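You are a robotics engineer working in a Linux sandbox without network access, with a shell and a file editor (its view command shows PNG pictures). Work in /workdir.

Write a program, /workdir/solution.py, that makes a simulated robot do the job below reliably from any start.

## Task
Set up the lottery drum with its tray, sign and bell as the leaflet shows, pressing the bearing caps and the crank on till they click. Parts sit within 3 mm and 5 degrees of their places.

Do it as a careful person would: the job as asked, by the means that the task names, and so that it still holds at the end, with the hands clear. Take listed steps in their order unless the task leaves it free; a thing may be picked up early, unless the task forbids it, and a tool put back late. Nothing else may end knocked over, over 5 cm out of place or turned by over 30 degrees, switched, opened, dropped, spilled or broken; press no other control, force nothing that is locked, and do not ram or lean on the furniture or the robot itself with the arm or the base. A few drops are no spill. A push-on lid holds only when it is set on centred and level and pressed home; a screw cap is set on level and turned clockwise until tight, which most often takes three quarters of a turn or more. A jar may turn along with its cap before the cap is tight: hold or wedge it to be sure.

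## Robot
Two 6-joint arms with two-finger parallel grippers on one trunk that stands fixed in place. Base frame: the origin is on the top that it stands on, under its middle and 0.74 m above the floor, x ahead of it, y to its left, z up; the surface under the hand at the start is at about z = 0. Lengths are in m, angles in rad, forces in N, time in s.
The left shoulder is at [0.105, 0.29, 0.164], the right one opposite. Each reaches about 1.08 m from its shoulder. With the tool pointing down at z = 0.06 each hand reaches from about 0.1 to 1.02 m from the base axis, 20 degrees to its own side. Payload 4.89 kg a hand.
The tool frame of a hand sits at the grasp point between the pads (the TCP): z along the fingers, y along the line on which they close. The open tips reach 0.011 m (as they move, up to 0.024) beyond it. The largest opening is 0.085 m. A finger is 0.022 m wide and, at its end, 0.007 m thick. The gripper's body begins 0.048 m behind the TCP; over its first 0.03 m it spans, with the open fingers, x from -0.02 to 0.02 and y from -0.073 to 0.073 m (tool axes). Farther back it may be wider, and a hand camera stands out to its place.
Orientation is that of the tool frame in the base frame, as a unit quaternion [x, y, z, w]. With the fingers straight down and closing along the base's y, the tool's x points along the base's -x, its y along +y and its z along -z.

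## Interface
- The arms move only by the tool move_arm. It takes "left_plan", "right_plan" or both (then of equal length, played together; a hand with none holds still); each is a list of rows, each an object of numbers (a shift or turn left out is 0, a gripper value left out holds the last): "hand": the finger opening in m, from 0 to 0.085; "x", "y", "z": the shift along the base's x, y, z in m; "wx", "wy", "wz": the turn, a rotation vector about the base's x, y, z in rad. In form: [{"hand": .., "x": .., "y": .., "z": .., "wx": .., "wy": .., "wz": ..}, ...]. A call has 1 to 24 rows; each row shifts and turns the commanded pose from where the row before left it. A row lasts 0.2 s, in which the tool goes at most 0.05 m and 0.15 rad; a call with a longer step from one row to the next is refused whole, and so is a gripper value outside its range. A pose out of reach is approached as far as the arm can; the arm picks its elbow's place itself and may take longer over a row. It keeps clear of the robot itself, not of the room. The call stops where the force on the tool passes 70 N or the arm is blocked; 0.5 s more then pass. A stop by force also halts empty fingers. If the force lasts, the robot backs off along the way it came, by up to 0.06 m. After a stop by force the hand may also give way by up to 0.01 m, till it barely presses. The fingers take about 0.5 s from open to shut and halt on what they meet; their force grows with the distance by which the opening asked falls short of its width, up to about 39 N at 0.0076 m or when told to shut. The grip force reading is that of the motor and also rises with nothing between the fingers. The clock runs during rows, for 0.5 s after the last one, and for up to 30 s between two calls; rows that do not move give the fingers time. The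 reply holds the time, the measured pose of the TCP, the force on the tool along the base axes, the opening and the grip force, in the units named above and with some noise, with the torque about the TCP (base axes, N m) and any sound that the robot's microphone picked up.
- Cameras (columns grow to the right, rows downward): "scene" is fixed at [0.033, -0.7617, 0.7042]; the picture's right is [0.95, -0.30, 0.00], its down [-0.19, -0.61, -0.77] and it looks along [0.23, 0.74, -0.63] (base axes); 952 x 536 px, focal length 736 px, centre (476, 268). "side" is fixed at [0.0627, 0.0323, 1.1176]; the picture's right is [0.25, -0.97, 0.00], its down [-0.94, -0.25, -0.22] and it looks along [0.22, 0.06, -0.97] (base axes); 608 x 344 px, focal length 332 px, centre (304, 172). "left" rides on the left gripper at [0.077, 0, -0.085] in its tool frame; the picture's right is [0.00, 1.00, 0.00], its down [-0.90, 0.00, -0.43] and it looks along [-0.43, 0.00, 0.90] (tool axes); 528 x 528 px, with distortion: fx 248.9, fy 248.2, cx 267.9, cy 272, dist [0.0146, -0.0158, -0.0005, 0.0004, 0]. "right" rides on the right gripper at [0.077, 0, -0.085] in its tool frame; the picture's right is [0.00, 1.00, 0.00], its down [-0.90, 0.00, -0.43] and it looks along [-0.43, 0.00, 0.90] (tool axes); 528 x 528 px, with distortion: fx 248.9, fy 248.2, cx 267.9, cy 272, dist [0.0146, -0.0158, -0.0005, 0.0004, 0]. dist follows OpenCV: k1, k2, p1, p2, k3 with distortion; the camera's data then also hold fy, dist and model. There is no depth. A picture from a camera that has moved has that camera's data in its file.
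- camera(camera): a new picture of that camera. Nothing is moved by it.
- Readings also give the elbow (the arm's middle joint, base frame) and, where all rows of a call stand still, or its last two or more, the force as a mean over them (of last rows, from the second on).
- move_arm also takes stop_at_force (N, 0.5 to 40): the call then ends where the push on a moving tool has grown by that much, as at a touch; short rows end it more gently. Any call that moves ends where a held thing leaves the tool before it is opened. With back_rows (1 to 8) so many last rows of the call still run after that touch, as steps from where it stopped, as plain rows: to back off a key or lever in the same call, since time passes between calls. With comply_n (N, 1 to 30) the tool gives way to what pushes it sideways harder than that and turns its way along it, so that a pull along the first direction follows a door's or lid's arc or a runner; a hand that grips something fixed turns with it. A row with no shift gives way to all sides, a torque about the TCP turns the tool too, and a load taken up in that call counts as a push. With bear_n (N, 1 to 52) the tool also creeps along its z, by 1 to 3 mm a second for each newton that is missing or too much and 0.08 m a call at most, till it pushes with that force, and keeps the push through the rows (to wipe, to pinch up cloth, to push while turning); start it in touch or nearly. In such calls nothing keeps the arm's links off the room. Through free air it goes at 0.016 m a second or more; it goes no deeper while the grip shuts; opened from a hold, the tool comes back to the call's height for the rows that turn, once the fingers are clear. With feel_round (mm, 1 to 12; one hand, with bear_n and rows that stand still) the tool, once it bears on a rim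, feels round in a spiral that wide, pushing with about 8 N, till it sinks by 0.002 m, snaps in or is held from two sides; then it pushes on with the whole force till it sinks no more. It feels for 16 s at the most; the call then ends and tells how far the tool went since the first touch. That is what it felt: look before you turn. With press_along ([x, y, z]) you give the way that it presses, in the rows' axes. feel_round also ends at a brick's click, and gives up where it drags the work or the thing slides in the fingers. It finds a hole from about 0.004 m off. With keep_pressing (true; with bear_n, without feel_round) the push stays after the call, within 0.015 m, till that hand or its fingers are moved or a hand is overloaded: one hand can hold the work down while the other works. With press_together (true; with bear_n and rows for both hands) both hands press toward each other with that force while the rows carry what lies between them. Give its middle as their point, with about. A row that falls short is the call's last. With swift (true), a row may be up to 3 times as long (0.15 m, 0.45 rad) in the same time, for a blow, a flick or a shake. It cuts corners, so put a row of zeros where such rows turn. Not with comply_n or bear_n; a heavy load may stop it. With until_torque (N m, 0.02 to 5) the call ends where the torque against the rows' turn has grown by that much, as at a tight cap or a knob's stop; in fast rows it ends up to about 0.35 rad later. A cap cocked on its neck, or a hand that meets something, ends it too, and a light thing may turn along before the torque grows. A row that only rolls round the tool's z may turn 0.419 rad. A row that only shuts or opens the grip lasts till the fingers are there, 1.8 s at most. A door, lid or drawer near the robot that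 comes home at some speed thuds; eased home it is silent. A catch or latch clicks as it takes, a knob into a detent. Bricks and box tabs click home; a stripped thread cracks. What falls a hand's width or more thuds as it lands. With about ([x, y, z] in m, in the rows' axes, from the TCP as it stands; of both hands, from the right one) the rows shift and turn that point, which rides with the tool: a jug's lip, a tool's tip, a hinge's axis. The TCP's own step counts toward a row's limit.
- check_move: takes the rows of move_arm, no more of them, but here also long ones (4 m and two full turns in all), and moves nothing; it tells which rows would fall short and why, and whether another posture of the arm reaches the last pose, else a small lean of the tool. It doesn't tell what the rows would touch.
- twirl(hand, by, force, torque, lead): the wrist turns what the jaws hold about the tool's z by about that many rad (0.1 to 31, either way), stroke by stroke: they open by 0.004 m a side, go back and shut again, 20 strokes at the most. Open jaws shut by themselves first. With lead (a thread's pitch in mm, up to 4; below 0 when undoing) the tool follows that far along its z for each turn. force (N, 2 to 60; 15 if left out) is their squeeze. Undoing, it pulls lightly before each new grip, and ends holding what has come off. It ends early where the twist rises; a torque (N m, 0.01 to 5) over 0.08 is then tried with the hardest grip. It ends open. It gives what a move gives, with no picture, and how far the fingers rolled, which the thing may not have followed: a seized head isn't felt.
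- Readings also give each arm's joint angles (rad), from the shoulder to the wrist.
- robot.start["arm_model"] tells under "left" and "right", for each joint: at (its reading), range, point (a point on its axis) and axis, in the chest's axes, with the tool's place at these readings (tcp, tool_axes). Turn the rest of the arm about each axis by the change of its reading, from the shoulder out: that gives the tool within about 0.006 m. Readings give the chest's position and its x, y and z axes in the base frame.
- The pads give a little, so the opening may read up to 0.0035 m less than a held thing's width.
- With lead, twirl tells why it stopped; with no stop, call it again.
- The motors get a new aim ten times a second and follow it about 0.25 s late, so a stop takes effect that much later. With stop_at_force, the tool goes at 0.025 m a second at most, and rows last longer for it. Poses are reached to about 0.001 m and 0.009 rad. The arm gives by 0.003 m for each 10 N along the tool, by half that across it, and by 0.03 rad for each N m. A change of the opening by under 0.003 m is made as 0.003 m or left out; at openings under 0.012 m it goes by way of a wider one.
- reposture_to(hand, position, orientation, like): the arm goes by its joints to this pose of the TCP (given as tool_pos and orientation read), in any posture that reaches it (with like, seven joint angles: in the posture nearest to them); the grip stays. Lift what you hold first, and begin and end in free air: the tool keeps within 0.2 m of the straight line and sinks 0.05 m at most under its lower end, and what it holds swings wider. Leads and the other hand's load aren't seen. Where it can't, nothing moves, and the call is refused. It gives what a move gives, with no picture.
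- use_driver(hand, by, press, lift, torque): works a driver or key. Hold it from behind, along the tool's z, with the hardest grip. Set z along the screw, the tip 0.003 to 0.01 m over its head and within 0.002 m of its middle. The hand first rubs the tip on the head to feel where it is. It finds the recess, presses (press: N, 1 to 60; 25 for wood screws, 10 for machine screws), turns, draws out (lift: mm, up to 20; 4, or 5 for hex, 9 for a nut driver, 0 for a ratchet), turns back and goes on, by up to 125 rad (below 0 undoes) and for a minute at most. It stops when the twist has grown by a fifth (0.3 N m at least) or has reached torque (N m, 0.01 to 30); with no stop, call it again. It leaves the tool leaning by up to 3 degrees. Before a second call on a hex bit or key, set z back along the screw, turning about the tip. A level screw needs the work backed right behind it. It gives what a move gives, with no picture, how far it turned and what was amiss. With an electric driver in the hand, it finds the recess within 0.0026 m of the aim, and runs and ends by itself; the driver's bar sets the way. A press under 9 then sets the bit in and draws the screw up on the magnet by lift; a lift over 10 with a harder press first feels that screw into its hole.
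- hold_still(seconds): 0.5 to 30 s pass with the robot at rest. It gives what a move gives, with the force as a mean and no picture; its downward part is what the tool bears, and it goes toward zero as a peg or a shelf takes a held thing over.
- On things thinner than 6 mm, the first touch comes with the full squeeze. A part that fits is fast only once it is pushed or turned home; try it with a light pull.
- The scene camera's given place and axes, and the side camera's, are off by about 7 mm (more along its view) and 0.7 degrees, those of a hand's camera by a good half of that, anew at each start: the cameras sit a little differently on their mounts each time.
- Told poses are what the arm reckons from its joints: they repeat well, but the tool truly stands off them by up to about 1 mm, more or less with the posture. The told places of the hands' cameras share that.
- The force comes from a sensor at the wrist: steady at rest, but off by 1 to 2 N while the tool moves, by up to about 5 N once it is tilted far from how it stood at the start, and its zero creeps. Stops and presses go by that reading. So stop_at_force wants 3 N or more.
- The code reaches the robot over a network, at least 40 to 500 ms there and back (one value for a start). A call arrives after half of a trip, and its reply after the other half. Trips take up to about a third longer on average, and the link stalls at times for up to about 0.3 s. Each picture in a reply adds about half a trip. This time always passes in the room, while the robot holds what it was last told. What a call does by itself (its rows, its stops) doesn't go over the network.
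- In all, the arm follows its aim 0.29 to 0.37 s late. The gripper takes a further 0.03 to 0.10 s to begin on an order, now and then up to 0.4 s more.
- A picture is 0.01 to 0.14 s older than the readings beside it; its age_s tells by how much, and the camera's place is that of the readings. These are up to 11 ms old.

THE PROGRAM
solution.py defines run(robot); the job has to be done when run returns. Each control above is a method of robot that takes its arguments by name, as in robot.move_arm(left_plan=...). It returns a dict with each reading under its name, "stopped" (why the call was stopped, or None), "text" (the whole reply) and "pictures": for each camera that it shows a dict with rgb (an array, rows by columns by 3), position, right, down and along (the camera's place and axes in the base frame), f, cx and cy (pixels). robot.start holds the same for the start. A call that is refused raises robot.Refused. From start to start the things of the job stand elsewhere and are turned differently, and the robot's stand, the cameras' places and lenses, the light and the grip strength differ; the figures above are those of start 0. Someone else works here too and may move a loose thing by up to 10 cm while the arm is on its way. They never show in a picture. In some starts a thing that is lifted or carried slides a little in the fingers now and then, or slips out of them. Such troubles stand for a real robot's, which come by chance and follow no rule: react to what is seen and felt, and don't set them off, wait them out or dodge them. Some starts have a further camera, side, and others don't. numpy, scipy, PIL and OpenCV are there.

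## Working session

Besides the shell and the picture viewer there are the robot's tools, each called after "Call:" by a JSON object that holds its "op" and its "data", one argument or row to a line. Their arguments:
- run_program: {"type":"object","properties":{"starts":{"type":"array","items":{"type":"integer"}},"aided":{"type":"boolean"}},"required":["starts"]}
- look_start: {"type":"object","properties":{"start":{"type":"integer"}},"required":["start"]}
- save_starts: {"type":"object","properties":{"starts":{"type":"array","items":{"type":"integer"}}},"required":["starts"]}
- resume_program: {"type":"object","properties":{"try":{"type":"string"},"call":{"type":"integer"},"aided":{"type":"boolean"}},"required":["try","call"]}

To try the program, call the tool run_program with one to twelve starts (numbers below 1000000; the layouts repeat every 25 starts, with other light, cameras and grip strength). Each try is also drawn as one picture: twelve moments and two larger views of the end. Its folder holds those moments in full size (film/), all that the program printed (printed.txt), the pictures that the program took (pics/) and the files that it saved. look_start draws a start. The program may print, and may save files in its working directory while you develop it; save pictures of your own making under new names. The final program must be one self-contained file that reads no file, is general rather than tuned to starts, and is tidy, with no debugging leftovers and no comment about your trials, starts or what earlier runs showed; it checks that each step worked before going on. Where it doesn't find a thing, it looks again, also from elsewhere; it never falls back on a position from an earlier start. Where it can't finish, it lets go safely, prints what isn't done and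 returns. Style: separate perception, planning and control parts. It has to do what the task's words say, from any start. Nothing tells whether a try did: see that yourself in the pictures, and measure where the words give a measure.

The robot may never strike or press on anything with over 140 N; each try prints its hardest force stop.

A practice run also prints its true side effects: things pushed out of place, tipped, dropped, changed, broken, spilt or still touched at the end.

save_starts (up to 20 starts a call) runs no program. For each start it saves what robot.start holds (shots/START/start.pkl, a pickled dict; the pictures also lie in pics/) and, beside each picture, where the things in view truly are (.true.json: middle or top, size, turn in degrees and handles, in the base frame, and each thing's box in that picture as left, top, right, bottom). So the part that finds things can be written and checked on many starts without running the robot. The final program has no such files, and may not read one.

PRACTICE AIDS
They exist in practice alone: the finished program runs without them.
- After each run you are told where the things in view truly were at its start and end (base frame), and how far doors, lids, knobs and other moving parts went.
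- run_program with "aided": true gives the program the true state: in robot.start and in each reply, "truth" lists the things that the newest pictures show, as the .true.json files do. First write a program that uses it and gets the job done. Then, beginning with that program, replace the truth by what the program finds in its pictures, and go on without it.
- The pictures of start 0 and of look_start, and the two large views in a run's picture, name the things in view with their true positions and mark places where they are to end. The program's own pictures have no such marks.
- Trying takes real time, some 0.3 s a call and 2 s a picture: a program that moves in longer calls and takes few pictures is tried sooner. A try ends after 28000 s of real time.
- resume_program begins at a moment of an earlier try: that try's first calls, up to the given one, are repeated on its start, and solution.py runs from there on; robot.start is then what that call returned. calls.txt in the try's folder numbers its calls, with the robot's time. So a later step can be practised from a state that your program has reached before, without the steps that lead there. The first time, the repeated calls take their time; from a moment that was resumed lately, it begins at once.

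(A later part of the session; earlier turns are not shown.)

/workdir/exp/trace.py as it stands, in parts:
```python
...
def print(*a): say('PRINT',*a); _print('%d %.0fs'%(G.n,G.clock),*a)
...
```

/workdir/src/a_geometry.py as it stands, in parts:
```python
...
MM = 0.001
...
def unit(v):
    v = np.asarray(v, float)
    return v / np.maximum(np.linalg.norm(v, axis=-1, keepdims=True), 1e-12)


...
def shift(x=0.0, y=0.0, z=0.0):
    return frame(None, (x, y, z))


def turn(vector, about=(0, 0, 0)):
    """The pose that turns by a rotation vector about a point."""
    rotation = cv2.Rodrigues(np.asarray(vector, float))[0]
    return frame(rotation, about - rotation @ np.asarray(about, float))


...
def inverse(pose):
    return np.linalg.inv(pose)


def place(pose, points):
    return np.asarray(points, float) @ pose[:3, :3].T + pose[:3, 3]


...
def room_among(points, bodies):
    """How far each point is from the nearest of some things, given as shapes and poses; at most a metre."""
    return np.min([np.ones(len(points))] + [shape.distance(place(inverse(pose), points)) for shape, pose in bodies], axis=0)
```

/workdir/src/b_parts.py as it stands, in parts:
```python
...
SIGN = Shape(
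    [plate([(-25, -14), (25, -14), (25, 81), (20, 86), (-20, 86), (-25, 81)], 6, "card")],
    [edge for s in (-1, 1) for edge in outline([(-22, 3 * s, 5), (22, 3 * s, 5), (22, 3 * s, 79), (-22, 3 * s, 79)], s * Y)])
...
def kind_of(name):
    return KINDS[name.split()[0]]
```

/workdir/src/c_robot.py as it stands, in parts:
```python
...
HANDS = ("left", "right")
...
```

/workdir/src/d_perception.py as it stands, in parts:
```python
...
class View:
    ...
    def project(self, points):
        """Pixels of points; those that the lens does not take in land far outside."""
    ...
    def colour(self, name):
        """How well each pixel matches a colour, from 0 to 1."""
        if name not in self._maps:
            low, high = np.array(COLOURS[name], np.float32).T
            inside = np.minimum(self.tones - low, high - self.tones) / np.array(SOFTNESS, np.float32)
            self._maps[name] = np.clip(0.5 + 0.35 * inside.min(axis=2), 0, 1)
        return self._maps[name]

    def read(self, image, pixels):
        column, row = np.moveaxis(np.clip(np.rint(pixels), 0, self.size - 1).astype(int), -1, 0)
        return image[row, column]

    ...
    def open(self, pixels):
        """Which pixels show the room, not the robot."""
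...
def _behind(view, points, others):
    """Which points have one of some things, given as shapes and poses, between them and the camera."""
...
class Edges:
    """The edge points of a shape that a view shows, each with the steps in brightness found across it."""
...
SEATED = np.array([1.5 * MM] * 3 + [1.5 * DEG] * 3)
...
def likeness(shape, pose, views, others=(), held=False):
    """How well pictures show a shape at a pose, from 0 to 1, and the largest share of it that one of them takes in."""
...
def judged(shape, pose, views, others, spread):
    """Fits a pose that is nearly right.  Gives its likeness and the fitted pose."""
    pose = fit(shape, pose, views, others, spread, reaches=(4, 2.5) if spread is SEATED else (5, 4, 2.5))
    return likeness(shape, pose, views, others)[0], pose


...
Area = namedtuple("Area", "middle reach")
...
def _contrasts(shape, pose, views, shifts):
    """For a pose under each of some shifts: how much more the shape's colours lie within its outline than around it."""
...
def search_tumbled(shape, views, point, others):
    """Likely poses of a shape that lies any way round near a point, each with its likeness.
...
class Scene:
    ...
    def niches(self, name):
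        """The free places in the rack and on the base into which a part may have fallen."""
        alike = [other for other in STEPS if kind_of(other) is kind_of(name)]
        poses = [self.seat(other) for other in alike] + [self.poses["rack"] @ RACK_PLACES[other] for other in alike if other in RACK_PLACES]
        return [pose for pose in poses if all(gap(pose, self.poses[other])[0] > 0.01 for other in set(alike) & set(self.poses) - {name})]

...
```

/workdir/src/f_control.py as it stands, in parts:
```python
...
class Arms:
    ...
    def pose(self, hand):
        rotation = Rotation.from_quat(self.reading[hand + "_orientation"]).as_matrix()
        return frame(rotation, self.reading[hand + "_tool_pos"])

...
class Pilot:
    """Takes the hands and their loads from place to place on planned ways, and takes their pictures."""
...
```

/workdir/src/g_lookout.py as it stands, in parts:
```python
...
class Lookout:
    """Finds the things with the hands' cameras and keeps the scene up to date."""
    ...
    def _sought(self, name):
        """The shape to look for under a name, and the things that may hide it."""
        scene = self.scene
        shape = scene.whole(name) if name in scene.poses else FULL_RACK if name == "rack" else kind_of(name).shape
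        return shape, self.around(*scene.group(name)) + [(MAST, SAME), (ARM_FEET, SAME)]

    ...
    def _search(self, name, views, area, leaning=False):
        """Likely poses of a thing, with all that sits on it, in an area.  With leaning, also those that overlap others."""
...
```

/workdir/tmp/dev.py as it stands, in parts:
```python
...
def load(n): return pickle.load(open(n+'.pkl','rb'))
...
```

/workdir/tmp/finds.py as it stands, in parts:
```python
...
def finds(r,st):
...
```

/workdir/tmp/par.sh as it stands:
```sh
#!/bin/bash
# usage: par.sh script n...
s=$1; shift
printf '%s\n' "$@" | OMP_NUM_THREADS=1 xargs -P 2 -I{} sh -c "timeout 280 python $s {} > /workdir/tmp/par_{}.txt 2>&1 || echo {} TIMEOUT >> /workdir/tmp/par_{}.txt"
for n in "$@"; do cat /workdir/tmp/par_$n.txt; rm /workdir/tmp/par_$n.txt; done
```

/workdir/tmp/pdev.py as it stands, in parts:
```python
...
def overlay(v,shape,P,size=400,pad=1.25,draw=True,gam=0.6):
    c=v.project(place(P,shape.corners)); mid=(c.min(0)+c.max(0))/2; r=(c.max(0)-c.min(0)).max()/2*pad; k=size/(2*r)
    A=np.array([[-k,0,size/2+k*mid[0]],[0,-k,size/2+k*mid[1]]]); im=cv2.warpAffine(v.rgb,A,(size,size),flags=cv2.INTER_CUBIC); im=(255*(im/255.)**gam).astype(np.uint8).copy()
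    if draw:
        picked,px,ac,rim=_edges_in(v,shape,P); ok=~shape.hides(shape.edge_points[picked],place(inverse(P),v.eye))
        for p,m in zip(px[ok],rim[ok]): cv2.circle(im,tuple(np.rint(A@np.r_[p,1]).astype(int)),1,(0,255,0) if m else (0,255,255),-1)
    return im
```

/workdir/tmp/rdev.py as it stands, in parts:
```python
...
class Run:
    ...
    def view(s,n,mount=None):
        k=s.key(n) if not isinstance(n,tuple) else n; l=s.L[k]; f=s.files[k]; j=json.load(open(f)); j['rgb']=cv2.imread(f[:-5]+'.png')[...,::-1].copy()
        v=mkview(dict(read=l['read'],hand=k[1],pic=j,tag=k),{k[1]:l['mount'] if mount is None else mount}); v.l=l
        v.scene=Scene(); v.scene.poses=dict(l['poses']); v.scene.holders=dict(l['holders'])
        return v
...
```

```bash
cd /workdir; cat > tmp/t90.py <<'EOF'
import pickle,numpy as np,sys
A=pickle.load(open('tmp/finds.pkl','rb'))
for kind in sys.argv[1:]:
  for i,f in enumerate(A):
    if f['name'].split()[0]!=kind: continue
    t=f['true']; c=np.array(t['centre']) if t else np.zeros(3)
    print(i,f['r'],f['st'],f['n'],f['name'],'z%.3f tilt%s'%(c[2],t and t['tilt']),'wide',len(f['wide']),' '.join(('T' if 'point' in k and np.linalg.norm((k['point']-c)[:2])<0.045 else 'f')+('%.2f'%k['score'] if k['score'] is not None else '-') for k in f['closer']))
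EOF
python tmp/t90.py sign cap post drum bell tray crank
```

```text
0 22 101 495 sign z0.003 tilt90 wide 1 f0.68
1 22 101 529 sign z0.003 tilt90 wide 1 f0.29 f0.62
2 22 101 580 sign z0.003 tilt90 wide 1 T0.65
3 22 101 610 sign z0.003 tilt90 wide 1 T0.65
4 22 101 651 sign z0.003 tilt90 wide 1 f0.66
5 22 101 681 sign z0.003 tilt90 wide 1 T0.62
6 22 101 722 sign z0.003 tilt90 wide 1 T0.67
67 23 125 1374 sign z0.060 tilt0 wide 1 T0.69
71 23 126 672 sign z0.026 tilt90 wide 1 T0.70
72 23 126 708 sign z0.017 tilt75 wide 1 T0.65
73 23 126 749 sign z0.003 tilt90 wide 1 f0.59
74 23 126 789 sign z0.003 tilt90 wide 1 T0.63
75 23 126 830 sign z0.050 tilt0 wide 1 T0.77
84 23 127 650 sign z0.037 tilt106 wide 1 T0.69
85 23 127 689 sign z0.025 tilt90 wide 1 T0.66
91 23 128 944 sign z0.003 tilt90 wide 1 f0.39 f0.51 f0.79
92 23 128 988 sign z0.003 tilt90 wide 1 f0.59
93 23 128 1013 sign z0.003 tilt90 wide 3 f0.38 f0.38 f0.44 f0.53 T0.68
97 23 129 615 sign z0.072 tilt0 wide 1 T0.80
112 23 132 519 sign z0.042 tilt116 wide 1 T0.74
113 23 132 563 sign z0.025 tilt90 wide 1 T0.58
119 23 133 581 sign z0.025 tilt90 wide 1 T0.68
120 23 133 625 sign z0.003 tilt90 wide 1 f0.56
121 23 133 644 sign z0.003 tilt90 wide 1 T0.60
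122 23 133 694 sign z0.003 tilt90 wide 1 T0.64
123 23 133 735 sign z0.003 tilt90 wide 1 T0.67
124 23 133 776 sign z0.050 tilt0 wide 1 f0.59
125 23 133 791 sign z0.050 tilt0 wide 3 f0.54 f0.54 f0.48 f0.43 f0.54 f0.52 T0.75
145 23 135 804 sign z0.003 tilt90 wide 1 T0.65
146 23 135 849 sign z0.003 tilt90 wide 1 f0.52 T0.67
147 23 135 903 sign z0.050 tilt0 wide 1 T0.85
152 23 136 523 sign z0.014 tilt90 wide 1 T0.68
153 23 136 547 sign z0.014 tilt90 wide 1 T0.59
154 23 136 572 sign z0.003 tilt90 wide 1 T0.55 f0.56
155 23 136 602 sign z0.003 tilt90 wide 1 f0.46 T0.68
156 23 136 646 sign z0.003 tilt90 wide 1 T0.65
157 23 136 689 sign z0.050 tilt0 wide 1 T0.78
158 23 136 803 sign z0.003 tilt90 wide 1 f0.62
8 22 102 319 cap 2 z0.011 tilt0 wide 1 T0.92
11 22 109 237 cap 1 z0.010 tilt90 wide 1 T0.81
12 22 109 287 cap 1 z0.010 tilt90 wide 1 T0.94
13 22 109 324 cap 1 z0.010 tilt90 wide 1 T0.96
14 22 109 363 cap 1 z0.000 tiltNone wide 1 f0.66 f0.89
15 22 109 421 cap 1 z0.019 tilt90 wide 1 T0.95
16 22 109 464 cap 1 z0.011 tilt0 wide 1 T0.96
65 23 125 1018 cap 1 z0.011 tilt0 wide 1 T0.93
69 23 126 286 cap 2 z0.035 tilt0 wide 1 T0.80
80 23 127 212 cap 1 z0.010 tilt90 wide 2 f0.50 f0.61 f0.92
81 23 127 301 cap 1 z0.011 tilt0 wide 1 T0.97
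82 23 127 412 cap 2 z0.011 tilt180 wide 1 T0.94
83 23 127 453 cap 2 z0.010 tilt90 wide 1 T0.96
86 23 128 550 cap 2 z0.019 tilt90 wide 1 T0.88
87 23 128 591 cap 2 z0.019 tilt90 wide 1 T0.94
88 23 128 640 cap 2 z0.011 tilt180 wide 1 T0.89
89 23 128 680 cap 2 z0.019 tilt90 wide 1 T0.88
90 23 128 726 cap 2 z0.011 tilt0 wide 1 T0.89
96 23 129 306 cap 1 z0.011 tilt0 wide 1 T0.85
105 23 130 551 cap 1 z0.011 tilt0 wide 1 T0.94
108 23 131 269 cap 2 z0.010 tilt90 wide 1 T0.85
109 23 131 319 cap 2 z0.010 tilt90 wide 1 T0.89
127 23 134 219 cap 1 z0.041 tilt90 wide 4 T0.60 f0.60 f0.45 f0.56 f0.59 f0.95
128 23 134 329 cap 1 z0.041 tilt90 wide 10 f0.71 f0.56 f0.62 f0.71 f0.68 f0.72 f0.48 f0.53 f0.52
129 23 134 499 cap 1 z0.041 tilt90 wide 4 f0.71 f0.55 f0.47 f0.68 f0.49 T0.50 f0.37 f0.83
130 23 134 637 cap 1 z0.041 tilt90 wide 1 f0.90
131 23 134 665 cap 1 z0.041 tilt90 wide 1 f0.95
132 23 134 689 cap 1 z0.041 tilt90 wide 1 f0.86
133 23 134 716 cap 1 z0.041 tilt90 wide 1 f0.76
134 23 134 745 cap 1 z0.041 tilt90 wide 2 f0.42 f0.46 f0.38 f0.94
135 23 134 799 cap 1 z0.041 tilt90 wide 1 f0.84
136 23 134 814 cap 1 z0.041 tilt90 wide 1 f0.89
137 23 134 841 cap 1 z0.041 tilt90 wide 4 f0.57 f0.70 T0.47 f0.59 f0.39 f0.90
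138 23 134 952 cap 1 z0.041 tilt90 wide 3 f0.57 f0.43 T0.50 f0.70
150 23 136 232 cap 1 z0.011 tilt180 wide 1 T0.91
151 23 136 274 cap 1 z0.010 tilt90 wide 1 T0.96
57 23 125 53 post 1 z0.078 tilt26 wide 1 T0.81
58 23 125 80 post 1 z0.078 tilt26 wide 1 T0.49 T0.65
59 23 125 120 post 1 z0.077 tilt30 wide 1 T0.48 T0.84
60 23 125 158 post 1 z0.006 tilt90 wide 1 T0.78
61 23 125 186 post 1 z0.006 tilt90 wide 1 f0.66
62 23 125 786 post 2 z0.023 tilt104 wide 1 T0.70
63 23 125 828 post 2 z0.006 tilt90 wide 1 T0.75
64 23 125 868 post 2 z0.066 tilt0 wide 1 T0.72
68 23 126 59 post 1 z0.074 tilt0 wide 1 f0.85
79 23 127 54 post 1 z0.074 tilt0 wide 1 f0.87
94 23 129 83 post 2 z0.006 tilt90 wide 1 f0.42 f0.46 f0.77
95 23 129 149 post 2 z0.066 tilt0 wide 1 T0.84
107 23 131 58 post 1 z0.074 tilt0 wide 1 f0.87
117 23 133 56 post 1 z0.078 tilt60 wide 1 f0.62
118 23 133 97 post 1 z0.066 tilt0 wide 1 T0.64
126 23 134 56 post 1 z0.074 tilt0 wide 1 f0.84
139 23 135 65 post 1 z0.026 tilt72 wide 1 T0.81
140 23 135 102 post 1 z0.028 tilt90 wide 1 T0.81
141 23 135 140 post 1 z0.028 tilt90 wide 1 T0.79
99 23 130 209 drum z0.056 tilt18 wide 1 f0.40 T0.70
100 23 130 256 drum z0.056 tilt18 wide 1 T0.69
101 23 130 291 drum z0.056 tilt18 wide 10 f0.27 f0.36 f0.27 f0.35
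102 23 130 375 drum z0.056 tilt18 wide 10 f0.23 f0.26 f0.23
103 23 130 434 drum z0.056 tilt18 wide 2 f0.28 f0.22 T0.73
104 23 130 492 drum z0.069 tilt90 wide 1 T0.77
110 23 132 141 drum z0.071 tilt90 wide 1 T0.73
142 23 135 354 drum z0.056 tilt18 wide 10 f0.24 f0.21 f0.15 f0.29
143 23 135 429 drum z0.056 tilt18 wide 6 f0.18 f0.14 T0.65
144 23 135 508 drum z0.069 tilt90 wide 1 T0.69
76 23 126 900 bell z0.015 tilt101 wide 1 T0.68
77 23 126 925 bell z0.015 tilt101 wide 1 T0.63
78 23 126 966 bell z0.048 tilt0 wide 1 T0.78
114 23 132 835 bell z0.015 tilt100 wide 1 T0.71
115 23 132 873 bell z0.015 tilt101 wide 1 T0.75
116 23 132 918 bell z0.048 tilt0 wide 1 T0.79
148 23 135 973 bell z0.048 tilt0 wide 1 T0.80
7 22 102 118 tray z0.010 tilt0 wide 1 T0.85
10 22 105 113 tray z0.010 tilt0 wide 1 T0.87
98 23 130 106 tray z0.010 tilt0 wide 1 T0.90
149 23 136 115 tray z0.010 tilt0 wide 1 T0.89
9 22 104 331 crank z0.011 tilt90 wide 1 T0.81
17 22 110 342 crank z0.011 tilt90 wide 1 T0.81
18 22 110 370 crank z0.011 tilt90 wide 1 T0.74
19 22 110 394 crank z0.011 tilt90 wide 1 T0.74
20 22 110 420 crank z0.011 tilt90 wide 1 T0.82
21 22 110 444 crank z0.011 tilt90 wide 1 T0.82
22 22 110 459 crank z0.011 tilt90 wide 1 T0.81
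23 22 110 484 crank z0.011 tilt90 wide 1 T0.79
24 22 110 509 crank z0.011 tilt90 wide 1 T0.82
25 22 110 533 crank z0.011 tilt90 wide 1 T0.81
26 22 110 557 crank z0.011 tilt90 wide 1 T0.80
27 22 110 584 crank z0.011 tilt90 wide 1 T0.81
28 22 110 599 crank z0.011 tilt90 wide 1 T0.76
29 22 110 624 crank z0.011 tilt90 wide 1 T0.82
30 22 110 649 crank z0.011 tilt90 wide 1 T0.82
31 22 110 674 crank z0.011 tilt90 wide 1 T0.83
32 22 110 698 crank z0.011 tilt90 wide 1 T0.82
33 22 110 722 crank z0.011 tilt90 wide 1 T0.83
34 22 110 737 crank z0.011 tilt90 wide 1 T0.80
35 22 110 762 crank z0.011 tilt90 wide 1 T0.83
36 22 110 786 crank z0.011 tilt90 wide 1 T0.81
37 22 110 811 crank z0.011 tilt90 wide 1 T0.81
38 22 110 836 crank z0.011 tilt90 wide 1 T0.81
39 22 110 861 crank z0.011 tilt90 wide 1 T0.82
40 22 110 876 crank z0.011 tilt90 wide 1 T0.81
41 22 110 901 crank z0.011 tilt90 wide 1 T0.83
42 22 110 926 crank z0.011 tilt90 wide 1 T0.82
43 22 110 950 crank z0.011 tilt90 wide 1 T0.81
44 22 110 975 crank z0.011 tilt90 wide 1 T0.80
45 22 110 1000 crank z0.011 tilt90 wide 1 T0.82
46 22 110 1015 crank z0.011 tilt90 wide 1 T0.80
47 22 110 1040 crank z0.011 tilt90 wide 1 T0.82
48 22 110 1064 crank z0.011 tilt90 wide 1 T0.82
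49 22 110 1088 crank z0.011 tilt90 wide 1 T0.82
50 22 110 1112 crank z0.011 tilt90 wide 1 T0.80
51 22 110 1137 crank z0.011 tilt90 wide 1 T0.81
52 22 110 1152 crank z0.011 tilt90 wide 1 T0.74
53 22 110 1177 crank z0.011 tilt90 wide 1 T0.82
54 22 110 1201 crank z0.011 tilt90 wide 1 T0.81
55 22 110 1226 crank z0.011 tilt90 wide 1 T0.83
56 22 110 1251 crank z0.011 tilt90 wide 1 T0.83
66 23 125 1186 crank z0.011 tilt90 wide 1 T0.83
70 23 126 395 crank z0.011 tilt90 wide 1 T0.82
106 23 130 732 crank z0.011 tilt90 wide 6 f0.40 f0.47 f0.39 f0.52 f0.35 f0.41 f0.50 f0.29 T0.84
111 23 132 329 crank z0.011 tilt90 wide 1 T0.86
```

```bash
cd /workdir; cat > tmp/rep.py <<'EOF'
# replays lookout code on logged views
exec(open('/workdir/tmp/rdev.py').read())
import sys,time,types
FINDS=pickle.load(open('/workdir/tmp/finds.pkl','rb'))
def lookout_for(R,n):
    v=R.view(n); P=types.SimpleNamespace(arms=None,scene=v.scene,carried=lambda *a:[],leeway=0.0,loads=dict.fromkeys(HANDS)); P.obstacles=functools.partial(Pilot.obstacles,P)
    return Lookout(P)
def err(f,pose):
    t=f['true']
    if t is None: return 999,0
    return np.linalg.norm(place(pose,kind_of(f['name']).shape.centre)-t['centre'])*1000, np.degrees(np.arccos(np.clip(pose[2,0 if f['name'] in('drum','crank') else 2],-1,1)))-t['tilt']
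EOF
cat > tmp/t91.py <<'EOF'
exec(open('/workdir/tmp/rep.py').read())
i=int(sys.argv[1]); f=FINDS[i]; R=Run(f['r'],f['st']); out=[]
for c in f['closer']:
    if len(c['ns'])<3: continue
    L=lookout_for(R,c['ns'][0]); views=[R.view(n) for n in c['ns'][:3]]; name=f['name']; shape,others=L._sought(name); point=c['point']; t=time.process_time()
    found=L._search(name,views,Area(shift(*point[:2]),(0.03+shape.radius,)*2),True)
    found+=[judged(shape,niche,views,others,SEATED) for niche in L.scene.niches(name)]
    found+=[(s-0.04,p) for s,p in search_tumbled(shape,views,point,others)]
    s,p=max(found,key=first); out.append((c['ns'],found))
    print(i,name,c['ns'][0],'%.2f (%.2f)'%(s,c['score'] or 0),'err %.0f mm %.0f deg'%err(f,p),'%.1fs'%(time.process_time()-t))
pickle.dump(out,open('/workdir/tmp/cand/%d.pkl'%i,'wb'))
EOF
mkdir -p tmp/cand; tmp/par.sh tmp/t91.py 0 1 2 3 4 67 71 72 73 74 75 84 85 91 92 93 97 112 113 119 120 121 122 123 124 125 145 146 147 152 153 154 155 156 157 158
```

```text
0 sign 504 0.68 (0.68) err 0 mm -0 deg 8.0s
1 sign 539 0.65 (0.29) err 0 mm -0 deg 9.0s
1 sign 555 0.62 (0.62) err 1 mm 1 deg 8.5s
2 sign 590 0.65 (0.65) err 1 mm -0 deg 8.9s
3 sign 621 0.65 (0.65) err 0 mm 0 deg 8.6s
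4 sign 661 0.66 (0.66) err 0 mm -0 deg 8.5s
67 sign 1382 0.69 (0.69) err 14 mm 0 deg 6.9s
71 sign 679 0.69 (0.70) err 1 mm 2 deg 8.0s
72 sign 715 0.65 (0.65) err 1 mm -2 deg 10.1s
73 sign 756 0.62 (0.59) err 1 mm -0 deg 9.5s
74 sign 796 0.60 (0.63) err 1 mm 2 deg 8.7s
75 sign 837 0.77 (0.77) err 0 mm 0 deg 8.9s
84 sign 657 0.70 (0.69) err 1 mm 1 deg 8.1s
85 sign 698 0.66 (0.66) err 1 mm 0 deg 7.9s
91 sign 952 0.42 (0.39) err 535 mm -32 deg 8.0s
91 sign 964 0.58 (0.51) err 474 mm 0 deg 7.2s
91 sign 976 0.82 (0.79) err 392 mm -90 deg 8.2s
92 sign 995 0.61 (0.59) err 388 mm -90 deg 7.9s
93 sign 1020 0.34 (0.38) err 270 mm 0 deg 11.2s
93 sign 1034 0.38 (0.38) err 394 mm -90 deg 9.6s
93 sign 1049 0.73 (0.44) err 381 mm -90 deg 8.5s
93 sign 1066 0.43 (0.53) err 477 mm -90 deg 7.7s
93 sign 1085 0.68 (0.68) err 1 mm -0 deg 8.9s
97 sign 622 0.80 (0.80) err 0 mm 0 deg 8.9s
112 sign 526 0.75 (0.74) err 1 mm 0 deg 8.0s
113 sign 572 0.58 (0.58) err 0 mm 0 deg 8.6s
119 sign 588 0.68 (0.68) err 0 mm 0 deg 8.3s
120 sign 636 0.57 (0.56) err 229 mm 1 deg 13.8s
121 sign 656 0.60 (0.60) err 0 mm 0 deg 8.2s
122 sign 701 0.63 (0.64) err 0 mm -0 deg 8.7s
123 sign 742 0.67 (0.67) err 0 mm -0 deg 7.9s
124 sign 783 0.58 (0.59) err 271 mm 90 deg 10.8s
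125 sign 798 0.52 (0.54) err 289 mm 90 deg 13.1s
125 sign 810 0.55 (0.54) err 362 mm 90 deg 11.0s
125 sign 822 0.48 (0.48) err 481 mm 59 deg 8.3s
125 sign 835 0.49 (0.43) err 489 mm 77 deg 7.9s
125 sign 857 0.59 (0.54) err 259 mm 88 deg 17.4s
125 sign 869 0.53 (0.52) err 288 mm 90 deg 12.4s
125 sign 888 0.75 (0.75) err 1 mm 0 deg 7.6s
145 sign 813 0.65 (0.65) err 1 mm 0 deg 8.1s
146 sign 856 0.53 (0.52) err 272 mm -1 deg 13.4s
146 sign 868 0.67 (0.67) err 1 mm -0 deg 7.5s
147 sign 910 0.85 (0.85) err 1 mm 0 deg 6.9s
152 sign 530 0.68 (0.68) err 1 mm -1 deg 9.8s
153 sign 554 0.59 (0.59) err 4 mm 0 deg 11.4s
154 sign 579 0.55 (0.55) err 1 mm 0 deg 9.7s
154 sign 591 0.55 (0.56) err 141 mm -90 deg 10.1s
155 sign 610 0.46 (0.46) err 210 mm -90 deg 9.5s
155 sign 622 0.68 (0.68) err 0 mm -0 deg 7.3s
156 sign 653 0.65 (0.65) err 0 mm 0 deg 9.9s
157 sign 696 0.78 (0.78) err 1 mm 0 deg 8.4s
158 sign 810 0.62 (0.62) err 315 mm -1 deg 11.9s
```

```bash
cd /workdir; cat > tmp/t92.py <<'EOF'
exec(open('/workdir/tmp/rep.py').read())
U,W=np.meshgrid(np.arange(-24.5,25,1.0),np.arange(85.5,-14,-1.0))
T=np.zeros(U.shape+(3,)); T[(abs(U)<16)&(abs(W-66.5)<8.5),0]=0.3
for w,t in((46,(0,1,0)),(31,(1,0,0)),(16,(-.5,-1,0))): T[np.hypot(U+13.6,W-w)<5]=t
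S=[];I=[]
for fn in sorted(glob.glob('/workdir/tmp/cand/*.pkl')):
    i=int(os.path.basename(fn)[:-4]); f=FINDS[i]
    if f['name']!='sign': continue
    R=Run(f['r'],f['st'])
    for ns,found in pickle.load(open(fn,'rb')):
        s,p=max(found,key=first)
        if err(f,p)[0]>3: continue
        for n in ns[:3]:
            v=R.view(n); best=None
            for P in (p,p@turn(np.pi*Y,SIGN.centre)):
                e=unit(place(inverse(P),v.eye)-SIGN.centre); side=np.sign(e[1])
                if abs(e[1])<0.7: continue
                px=v.project(place(P,np.dstack([-side*U,0*U+3*side,W])*MM)).astype(np.float32)
                if not v.open(px).all(): continue
                t=cv2.remap(v.tones.astype(np.float32),px[...,0],px[...,1],cv2.INTER_LINEAR); t=t-np.median(t[8:80,3:-3],axis=(0,1))
                c=(t[8:80]*T[8:80]).sum()
                if best is None or c>best[0]: best=c,t,cv2.remap(v.rgb,px[...,0],px[...,1],cv2.INTER_LINEAR)
            if best: S.append(best[1]); I.append(best[2])
M=np.median(S,axis=0); print(len(S))
for nm,m in dict(head=(abs(U)<16)&(abs(W-66.5)<8.5),y=np.hypot(U+13.6,W-46)<4,r=np.hypot(U+13.6,W-31)<4,b=np.hypot(U+13.6,W-16)<4,text=(abs(U-7)<12)&(abs(W-31)<3.5),wood=(W<3)&(W>-12)&(abs(U)<22)).items(): print(nm,M[m].mean(0).round(3))
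im=np.hstack([np.median(I,axis=0).astype(np.uint8)]+I[::8][:7]); cv2.imwrite('tmp/o.png',cv2.resize(im[...,::-1],None,fx=3,fy=3,interpolation=cv2.INTER_NEAREST))
EOF
python tmp/t92.py
```

```text
57
head [ 0.09 -0.   -0.2 ]
y [ 0.06  0.17 -0.36]
r [ 0.38  0.01 -0.81]
b [-0.12 -0.17 -0.84]
text [ 0.    0.   -0.18]
wood [ 0.05  0.09 -0.31]
```

View /workdir/tmp/o.png

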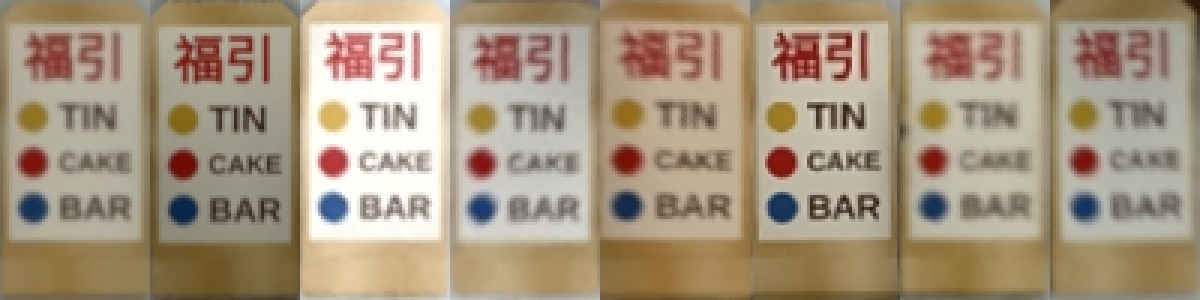

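```bash
cd /workdir; timeout 570 tmp/par.sh tmp/t91.py 8 11 12 14 15 65 69 80 82 86 88 96 108 109 127 128 129 130 131 132 133 134 135 137 138 150 151 57 58 59 61 62 68 79 94 117 118 139 140 99 101 103 142 143 76 77 114 7 106 | awk '{printf "%s; ", $0} END {print ""}'
```

```text
(no output)
```

```bash
cd /workdir; pkill -f t91.py; ls tmp/par_*.txt | wc -l; for n in 8 11 12 14 15 65 69 80 82 86 88 96 108 109 127 128 129 130 131 132 133 134 135 137 138 150 151 57 58 59 61 62 68 79 94 117 118 139 140 99 101 103 142 143 76 77 114 7 106; do [ -f tmp/cand/$n.pkl ] || echo -n "$n "; done; echo; cat tmp/par_*.txt | awk '{printf "%s; ", $0} END {print ""}'; rm tmp/par_*.txt
```

```text
49
106 
101 drum 299 0.28 (0.27) err 300 mm 72 deg 14.8s; 101 drum 311 0.41 (0.36) err 4 mm -4 deg 19.7s; 101 drum 324 0.26 (0.27) err 314 mm 72 deg 17.1s; 101 drum 341 0.35 (0.35) err 329 mm 72 deg 12.2s; 103 drum 442 0.29 (0.28) err 319 mm 72 deg 17.3s; 103 drum 451 0.26 (0.22) err 275 mm 17 deg 16.5s; 103 drum 463 0.73 (0.73) err 1 mm 1 deg 13.6s; 108 cap 2 276 0.85 (0.85) err 1 mm 0 deg 9.3s; 109 cap 2 327 0.89 (0.89) err 1 mm 0 deg 7.6s; 11 cap 1 244 0.81 (0.81) err 1 mm 0 deg 7.6s; 114 bell 845 0.68 (0.71) err 0 mm 0 deg 7.9s; 117 post 1 63 0.62 (0.62) err 2 mm -0 deg 9.9s; 118 post 1 109 0.64 (0.64) err 1 mm 0 deg 7.0s; 12 cap 1 294 0.94 (0.94) err 1 mm -0 deg 8.2s; 127 cap 1 226 0.61 (0.60) err 2 mm -2 deg 9.3s; 127 cap 1 240 0.58 (0.60) err 179 mm 30 deg 8.2s; 127 cap 1 262 0.47 (0.45) err 205 mm -10 deg 8.8s; 127 cap 1 280 0.55 (0.56) err 277 mm 90 deg 12.0s; 127 cap 1 294 0.52 (0.59) err 279 mm 90 deg 9.7s; 127 cap 1 313 0.95 (0.95) err 239 mm -90 deg 7.9s; 128 cap 1 336 0.69 (0.71) err 240 mm 0 deg 7.4s; 128 cap 1 357 0.53 (0.56) err 305 mm 69 deg 12.4s; 128 cap 1 371 0.63 (0.62) err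 294 mm -0 deg 12.7s; 128 cap 1 383 0.89 (0.71) err 252 mm -0 deg 9.4s; 128 cap 1 407 0.77 (0.68) err 255 mm -90 deg 9.4s; 128 cap 1 419 0.68 (0.72) err 210 mm 26 deg 12.1s; 128 cap 1 444 0.50 (0.48) err 275 mm 90 deg 9.0s; 128 cap 1 459 0.51 (0.53) err 581 mm -48 deg 9.9s; 128 cap 1 478 0.51 (0.52) err 580 mm 21 deg 9.7s; 129 cap 1 506 0.55 (0.71) err 209 mm 33 deg 11.2s; 129 cap 1 519 0.55 (0.55) err 224 mm 52 deg 12.9s; 129 cap 1 531 0.51 (0.47) err 231 mm 44 deg 10.4s; 129 cap 1 546 0.50 (0.68) err 257 mm -47 deg 10.8s; 129 cap 1 560 0.63 (0.49) err 229 mm 50 deg 10.8s; 129 cap 1 576 0.51 (0.50) err 1 mm 0 deg 8.9s; 129 cap 1 600 0.40 (0.37) err 179 mm 0 deg 9.7s; 129 cap 1 617 0.83 (0.83) err 239 mm 90 deg 8.1s; 130 cap 1 646 0.90 (0.90) err 235 mm -90 deg 7.7s; 131 cap 1 672 0.95 (0.95) err 234 mm 90 deg 7.5s; 132 cap 1 696 0.94 (0.86) err 234 mm 90 deg 8.3s; 133 cap 1 723 0.90 (0.76) err 236 mm -90 deg 7.6s; 134 cap 1 752 0.80 (0.42) err 244 mm -7 deg 9.6s; 134 cap 1 764 0.48 (0.46) err 248 mm 0 deg 11.1s; 134 cap 1 776 0.69 (0.38) err 290 mm -90 deg 11.7s; 134 cap 1 791 0.94 (0.94) err 243 mm 90 deg 7.7s; 135 cap 1 806 0.79 (0.84) err 243 mm -90 deg 8.0s; 137 cap 1 848 0.57 (0.57) err 249 mm -84 deg 14.5s; 137 cap 1 862 0.52 (0.70) err 262 mm 23 deg 11.3s; 137 cap 1 876 0.47 (0.47) err 1 mm -0 deg 9.2s; 137 cap 1 895 0.48 (0.59) err 348 mm 90 deg 11.9s; 137 cap 1 913 0.87 (0.39) err 286 mm 0 deg 9.0s; 137 cap 1 934 0.90 (0.90) err 242 mm -90 deg 7.7s; 138 cap 1 959 0.51 (0.57) err 294 mm 90 deg 13.6s; 138 cap 1 971 0.69 (0.43) err 245 mm -80 deg 10.0s; 138 cap 1 987 0.50 (0.50) err 1 mm 0 deg 10.3s; 138 cap 1 1002 0.70 (0.70) err 301 mm -0 deg 14.2s; 139 post 1 72 0.81 (0.81) err 1 mm -1 deg 10.2s; 14 cap 1 370 0.59 (0.66) err 999 mm 0 deg 8.2s; 14 cap 1 386 0.89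 (0.89) err 999 mm 0 deg 8.4s; 140 post 1 111 0.81 (0.81) err 1 mm -0 deg 6.9s; 142 drum 360 0.17 (0.24) err 281 mm 72 deg 7.6s; 142 drum 372 0.12 (0.21) err 392 mm 27 deg 7.6s; 142 drum 383 0.15 (0.15) err 370 mm 81 deg 12.3s; 142 drum 408 0.24 (0.29) err 202 mm 72 deg 19.2s; 143 drum 437 0.13 (0.18) err 233 mm 44 deg 8.6s; 143 drum 449 0.14 (0.14) err 362 mm 72 deg 13.5s; 143 drum 479 0.65 (0.65) err 1 mm 0 deg 15.2s; 15 cap 1 428 0.95 (0.95) err 1 mm 0 deg 8.1s; 150 cap 1 239 0.91 (0.91) err 2 mm -180 deg 8.2s; 151 cap 1 281 0.96 (0.96) err 1 mm 0 deg 8.1s; 57 post 1 61 0.83 (0.81) err 5 mm -2 deg 8.1s; 58 post 1 87 0.48 (0.49) err 35 mm -26 deg 9.5s; 58 post 1 100 0.49 (0.65) err 66 mm 58 deg 9.1s; 59 post 1 129 0.80 (0.48) err 1 mm -0 deg 8.0s; 59 post 1 141 0.85 (0.84) err 1 mm -0 deg 11.1s; 61 post 1 193 0.66 (0.66) err 0 mm -0 deg 8.3s; 62 post 2 793 0.70 (0.70) err 1 mm -0 deg 7.5s; 65 cap 1 1025 0.93 (0.93) err 0 mm 0 deg 8.0s; 68 post 1 70 0.85 (0.85) err 1 mm 0 deg 8.1s; 69 cap 2 297 0.80 (0.80) err 1 mm 0 deg 8.4s; 7 tray 129 0.85 (0.85) err 1 mm 0 deg 7.2s; 76 bell 907 0.67 (0.68) err 1 mm -1 deg 5.5s; 77 bell 932 0.63 (0.63) err 1 mm 0 deg 5.8s; 79 post 1 61 0.87 (0.87) err 0 mm 0 deg 9.3s; 8 cap 2 326 0.92 (0.92) err 1 mm 0 deg 7.5s; 80 cap 1 220 0.50 (0.50) err 289 mm 0 deg 11.9s; 80 cap 1 240 0.57 (0.61) err 252 mm -63 deg 7.3s; 80 cap 1 256 0.92 (0.92) err 96 mm -90 deg 7.5s; 82 cap 2 420 0.94 (0.94) err 1 mm -180 deg 7.7s; 86 cap 2 557 0.88 (0.88) err 1 mm -1 deg 7.7s; 88 cap 2 647 0.89 (0.89) err 0 mm 0 deg 7.5s; 94 post 2 92 0.81 (0.42) err 1 mm 0 deg 12.7s; 94 post 2 104 0.39 (0.46) err 326 mm 20 deg 7.8s; 94 post 2 116 0.77 (0.77) err 1 mm 0 deg 7.5s; 96 cap 1 315 0.85 (0.85) err 1 mm 180 deg 7.7s; 99 drum 215 0.38 (0.40) err 375 mm 72 deg 14.6s;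 99 drum 224 0.70 (0.70) err 1 mm -1 deg 13.7s; 
```

```bash
cd /workdir; cat > tmp/t93.py <<'EOF'
exec(open('/workdir/tmp/rep.py').read())
def _sign_print(side):
    across, up = (grid.ravel() for grid in np.meshgrid(np.arange(-21, 22, 2), np.arange(6, 79, 2)))
    tones = np.outer((np.abs(across) < 16) & (np.abs(up - 66.5) < 8.5), (0.09, 0))
    for height, tone in ((46, (0.06, 0.17)), (31, (0.38, 0)), (16, (-0.12, -0.17))):
        tones[np.hypot(across + 13.6, up - height) < 5] = tone
    return np.c_[-side * across, 3 * side + 0 * up, up] * MM, side * Y, tones
PR=[_sign_print(s) for s in(-1,1)]
def ncc(pose,views,others):
    out=[]
    for v in views:
        for pts,nrm,tones in PR:
            if unit(place(inverse(pose),v.eye)-pts.mean(0))@nrm<0.2: continue
            P=place(pose,pts); px=v.project(P); seen=v.open(px)&~_behind(v,P,others)
            if (tones[seen]**2).sum()<0.4*(tones**2).sum(): continue
            a,b=(x-x.mean(0) for x in (v.read(v.tones,px[seen])[:,:2],tones[seen]))
            out.append((a*b).sum()/np.sqrt((a*a).sum()*(b*b).sum()))
    return out
rows=[]
for fn in sorted(glob.glob('/workdir/tmp/cand/*.pkl')):
    i=int(os.path.basename(fn)[:-4]); f=FINDS[i]; R=Run(f['r'],f['st']); name=f['name']
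    if i%2!=int(sys.argv[1]): continue
    for ns,found in pickle.load(open(fn,'rb')):
        L=lookout_for(R,ns[0]); views=[R.view(n) for n in ns[:3]]; shape,others=L._sought(name)
        for s,p in sorted(found,key=first,reverse=True):
            if s<0.4: break
            P=place(p,shape.probes); room=room_among(P,others)
            rows.append(dict(i=i,n=ns[0],name=name,s=s,err=err(f,p),seen=[likeness(shape,p,[v],others)[1] for v in views],inside=np.mean(room<-2*MM),deep=room.min(),gap=min(room.min(),P[:,2].min()),ncc=ncc(p,views,others) if name=='sign' else None,pose=p,leaf=place(inverse(L.scene.poses['leaflet'])@p,shape.centre)))
pickle.dump(rows,open('/workdir/tmp/rows%s.pkl'%sys.argv[1],'wb'))
EOF
tmp/par.sh tmp/t93.py 0 1; cat > tmp/t94.py <<'EOF'
import pickle,numpy as np,itertools
rows=pickle.load(open('tmp/rows0.pkl','rb'))+pickle.load(open('tmp/rows1.pkl','rb'))
def cred(r):
    c=min(max(r['seen'])/0.6,1)**0.5*(1-min(6*r['inside'],0.6))*(1 if r['gap']<0.005 else 0.7)
    if r['ncc'] is not None: c*=np.interp(max(r['ncc'],default=0.4),(0.2,0.6),(0.3,1))
    return c
T=[];F=[]
for n,g in itertools.groupby(rows,lambda r:(r['i'],r['n'])):
    g=list(g)
    for dest,sel in((T,[r for r in g if r['err'][0]<6]),(F,[r for r in g if r['err'][0]>30])):
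        if sel: dest.append(max(sel,key=lambda r:r['s']*cred(r)))
def show(r): print(r['i'],r['n'],r['name'],'%.2f->%.2f'%(r['s'],r['s']*cred(r)),'err %.0f %.0f'%r['err'],'seen',np.round(r['seen'],1),'in %.2f %.0f gap %.0f'%(r['inside'],r['deep']*1e3,r['gap']*1e3),np.round(r['ncc'] or [],2),r['leaf'].round(2))
print('true, worst'); [show(r) for r in sorted(T,key=lambda r:r['s']*cred(r))[:14]]
print('true, discounted'); [show(r) for r in T if cred(r)<0.97]
print('false, best'); [show(r) for r in sorted(F,key=lambda r:-r['s']*cred(r))[:22]]
print('true ncc',sorted(round(max(r['ncc'],default=-1),2) for r in T if r['ncc'] is not None)[:10]); print('false ncc',sorted(round(max(r['ncc'],default=-1),2) for r in rows if r['ncc'] is not None and r['err'][0]>50)[-10:])
EOF
python tmp/t94.py | sed 's/np.float64//g'
```

```text
true, worst
58 87 post 1 0.42->0.17 err 6 5 seen [1.  0.9 0.2] in 0.11 -12 gap -12 [] [-0.17  0.23  0.07]
67 1382 sign 0.61->0.24 err 2 0 seen [1.  0.9 0.8] in 0.12 -11 gap -11 [0.62] [-0.2   0.31  0.06]
57 61 post 1 0.83->0.33 err 5 -2 seen [0.9 0.2 0.9] in 0.11 -12 gap -12 [] [-0.17  0.24  0.07]
59 141 post 1 0.85->0.34 err 1 -0 seen [0.9 0.9 1. ] in 0.10 -8 gap -8 [] [-0.17  0.24  0.08]
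68 70 post 1 0.85->0.34 err 1 0 seen [0.9 0.9 1. ] in 0.12 -12 gap -12 [] [-0.35  0.19  0.07]
79 61 post 1 0.87->0.35 err 0 0 seen [0.9 1.  0.9] in 0.12 -12 gap -12 [] [-0.18  0.25  0.07]
59 129 post 1 0.80->0.39 err 1 -0 seen [0.9 1.  1. ] in 0.08 -7 gap -7 [] [-0.17  0.24  0.08]
101 311 drum 0.41->0.41 err 4 -4 seen [0.6 1.  0.6] in 0.00 16 gap 3 [] [-0.28 -0.21  0.06]
137 876 cap 1 0.47->0.47 err 1 -0 seen [1. 1. 1.] in 0.00 -0 gap -0 [] [-0.39  0.08  0.04]
138 987 cap 1 0.50->0.50 err 1 0 seen [1. 1. 1.] in 0.00 0 gap 0 [] [-0.39  0.08  0.04]
129 576 cap 1 0.51->0.51 err 1 0 seen [1. 1. 1.] in 0.00 -0 gap -0 [] [-0.39  0.08  0.04]
153 554 sign 0.55->0.51 err 3 -1 seen [1. 1. 1.] in 0.00 -1 gap -1 [0.56 0.49 0.56] [-0.14 -0.04  0.01]
154 579 sign 0.55->0.55 err 1 0 seen [1. 1. 1.] in 0.00 1 gap -0 [0.74 0.78 0.69] [-0.14 -0.07  0.  ]
113 572 sign 0.58->0.58 err 0 0 seen [1. 1. 1.] in 0.00 73 gap -0 [0.62 0.67] [-0.25 -0.27  0.02]
true, discounted
58 87 post 1 0.42->0.17 err 6 5 seen [1.  0.9 0.2] in 0.11 -12 gap -12 [] [-0.17  0.23  0.07]
68 70 post 1 0.85->0.34 err 1 0 seen [0.9 0.9 1. ] in 0.12 -12 gap -12 [] [-0.35  0.19  0.07]
153 554 sign 0.55->0.51 err 3 -1 seen [1. 1. 1.] in 0.00 -1 gap -1 [0.56 0.49 0.56] [-0.14 -0.04  0.01]
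57 61 post 1 0.83->0.33 err 5 -2 seen [0.9 0.2 0.9] in 0.11 -12 gap -12 [] [-0.17  0.24  0.07]
59 129 post 1 0.80->0.39 err 1 -0 seen [0.9 1.  1. ] in 0.08 -7 gap -7 [] [-0.17  0.24  0.08]
59 141 post 1 0.85->0.34 err 1 -0 seen [0.9 0.9 1. ] in 0.10 -8 gap -8 [] [-0.17  0.24  0.08]
67 1382 sign 0.61->0.24 err 2 0 seen [1.  0.9 0.8] in 0.12 -11 gap -11 [0.62] [-0.2   0.31  0.06]
79 61 post 1 0.87->0.35 err 0 0 seen [0.9 1.  0.9] in 0.12 -12 gap -12 [] [-0.18  0.25  0.07]
false, best
127 313 cap 1 0.95->0.91 err 239 -90 seen [1.  0.9 1. ] in 0.01 -9 gap -9 [] [-0.41  0.32  0.01]
14 386 cap 1 0.89->0.89 err 999 0 seen [1. 1. 1.] in 0.00 12 gap -0 [] [-0.28 -0.02  0.01]
129 617 cap 1 0.83->0.79 err 239 90 seen [1.  1.  0.6] in 0.01 -9 gap -9 [] [-0.41  0.32  0.01]
137 934 cap 1 0.90->0.65 err 242 -90 seen [1.  0.5 0.6] in 0.05 -9 gap -9 [] [-0.41  0.32  0.01]
80 256 cap 1 0.92->0.62 err 96 -90 seen [0.9 0.7 1. ] in 0.05 -7 gap -7 [] [-0.4   0.36  0.01]
134 791 cap 1 0.92->0.61 err 242 89 seen [1.  0.5 0.4] in 0.05 -8 gap -8 [] [-0.41  0.32  0.01]
135 806 cap 1 0.79->0.57 err 243 -90 seen [1.  0.4 0.5] in 0.05 -8 gap -8 [] [-0.41  0.32  0.01]
127 280 cap 1 0.55->0.55 err 277 90 seen [1. 1. 1.] in 0.00 -0 gap -0 [] [-0.13  0.17  0.03]
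128 459 cap 1 0.51->0.51 err 581 -48 seen [1. 1. 1.] in 0.00 203 gap -2 [] [-0.25 -0.48  0.02]
128 478 cap 1 0.51->0.51 err 580 21 seen [1. 1. 1.] in 0.00 204 gap 4 [] [-0.25 -0.48  0.02]
129 560 cap 1 0.49->0.49 err 252 90 seen [1. 1. 1.] in 0.00 -0 gap -0 [] [-0.14  0.09  0.03]
80 220 cap 1 0.49->0.49 err 277 -0 seen [1.  0.  0.6] in 0.00 0 gap 0 [] [-0.19  0.34  0.03]
137 895 cap 1 0.48->0.48 err 348 90 seen [0.1 0.6 0.9] in 0.00 -1 gap -1 [] [-0.07  0.2   0.01]
134 764 cap 1 0.48->0.48 err 248 0 seen [1. 1. 1.] in 0.00 -0 gap -0 [] [-0.14  0.08  0.04]
128 357 cap 1 0.48->0.48 err 346 90 seen [0.3 0.4 0.8] in 0.00 -1 gap -1 [] [-0.07  0.2   0.01]
129 519 cap 1 0.47->0.47 err 197 90 seen [1. 1. 1.] in 0.00 -0 gap -0 [] [-0.2   0.12  0.03]
128 383 cap 1 0.47->0.47 err 293 -0 seen [1. 1. 1.] in 0.00 -0 gap -0 [] [-0.12  0.19  0.03]
129 531 cap 1 0.47->0.47 err 225 0 seen [1. 1. 1.] in 0.00 -0 gap -0 [] [-0.19  0.19  0.03]
128 419 cap 1 0.46->0.46 err 197 -0 seen [1. 1. 1.] in 0.00 -0 gap -0 [] [-0.2   0.12  0.03]
137 862 cap 1 0.45->0.45 err 264 -0 seen [1.  0.4 1. ] in 0.00 -0 gap -0 [] [-0.17  0.23  0.04]
128 371 cap 1 0.44->0.44 err 225 -90 seen [0.9 1.  1. ] in 0.00 -0 gap -0 [] [-0.2   0.2   0.03]
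133 723 cap 1 0.90->0.43 err 236 -90 seen [1. 1. 1.] in 0.09 -8 gap -8 [] [-0.4   0.32  0.01]
true ncc [(0.56), (0.6), (0.62), (0.67), (0.68), (0.73), (0.73), (0.74), (0.77), (0.77)]
false ncc [(0.13), (0.14), (0.15), (0.15), (0.16), (0.16), (0.16), (0.18), (0.2), (0.23)]
```

```bash
cd /workdir; cat > tmp/t95.py <<'EOF'
exec(open('/workdir/tmp/rep.py').read())
rows=pickle.load(open('tmp/rows0.pkl','rb'))+pickle.load(open('tmp/rows1.pkl','rb')); ims=[]
for i,n,s in ((137,876,0.47),(127,226,0.61),(127,280,0.55),(128,459,0.51)):
    r=next(r for r in rows if r['n']==n and r['i']==i and abs(r['s']-s)<0.006); f=FINDS[i]; R=Run(f['r'],f['st']); ns=next(c['ns'] for c in f['closer'] if c['ns'][:1]==[n])
    L=lookout_for(R,n); shape,others=L._sought(f['name']); t=[]
    for k in ns[:3]:
        v=R.view(k); t.append(overlay(v,shape,r['pose'],200,1.8)); 
        print(i,k,np.round(likeness(shape,r['pose'],[v],others),2),end=' ')
        e=Edges(v,shape,r['pose'],others,2.5); print('strength',np.percentile(e.strengths[e.rim,0],[10,50,90]).round(2),'tones in',np.median(v.read(v.tones,e.pixels[e.rim]-3*e.across[e.rim]),axis=0).round(2),'out',np.median(v.read(v.tones,e.pixels[e.rim]+3*e.across[e.rim]),axis=0).round(2),'contrast',_contrasts(shape,r['pose'],[v],np.zeros((1,3))).round(2))
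        v.rgb=np.dstack([(255*v.colour('black')).astype(np.uint8)]*3); t.append(overlay(v,shape,r['pose'],200,1.8,False))
    ims.append(np.hstack(t))
cv2.imwrite('tmp/o.png',np.vstack(ims)[...,::-1])
EOF
python tmp/t95.py
```

```text
137 876 [0.62 1.  ] strength [0.08 0.14 0.24] tones in [ 0.08 -0.03 -2.23] out [ 0.29  0.17 -1.92] contrast [0.7]
137 880 [0.43 1.  ] strength [0.07 0.18 0.35] tones in [ 0.16  0.05 -2.38] out [ 0.26  0.16 -1.66] contrast [0.21]
137 886 [0.33 1.  ] strength [0.1  0.16 0.23] tones in [ 0.21  0.05 -2.38] out [ 0.26  0.17 -1.95] contrast [0.29]
127 226 [0.84 1.  ] strength [0.12 0.22 0.34] tones in [ 0.   -0.03 -1.85] out [ 0.26  0.16 -1.8 ] contrast [0.75]
127 230 [0.54 0.99] strength [0.13 0.36 0.62] tones in [ 0.04 -0.02 -2.37] out [ 0.24  0.18 -1.62] contrast [0.21]
127 234 [0.51 0.99] strength [0.13 0.24 0.36] tones in [ 0.03 -0.   -1.79] out [ 0.25  0.15 -1.83] contrast [0.35]
127 280 [0.28 1.  ] strength [0.05 0.08 0.1 ] tones in [ 0.03  0.05 -1.04] out [ 0.04  0.04 -1.05] contrast [0.28]
127 284 [0.58 1.  ] strength [0.04 0.11 0.5 ] tones in [ 0.04  0.05 -0.97] out [ 0.05  0.06 -1.19] contrast [0.36]
127 290 [0.82 1.  ] strength [0.07 0.31 0.38] tones in [ 0.03  0.04 -1.08] out [ 0.01  0.03 -1.3 ] contrast [0.36]
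128 459 [0.57 1.  ] strength [0.29 0.64 0.94] tones in [ 0.06  0.07 -1.13] out [ 0.01  0.02 -0.44] contrast [0.27]
128 464 [0.67 1.  ] strength [0.05 0.46 0.9 ] tones in [ 0.03  0.03 -0.93] out [ 0.07  0.11 -0.26] contrast [0.52]
128 471 [0.42 1.  ] strength [0.07 0.23 0.48] tones in [ 0.06  0.11 -0.7 ] out [ 0.07  0.12 -0.46] contrast [0.25]
```

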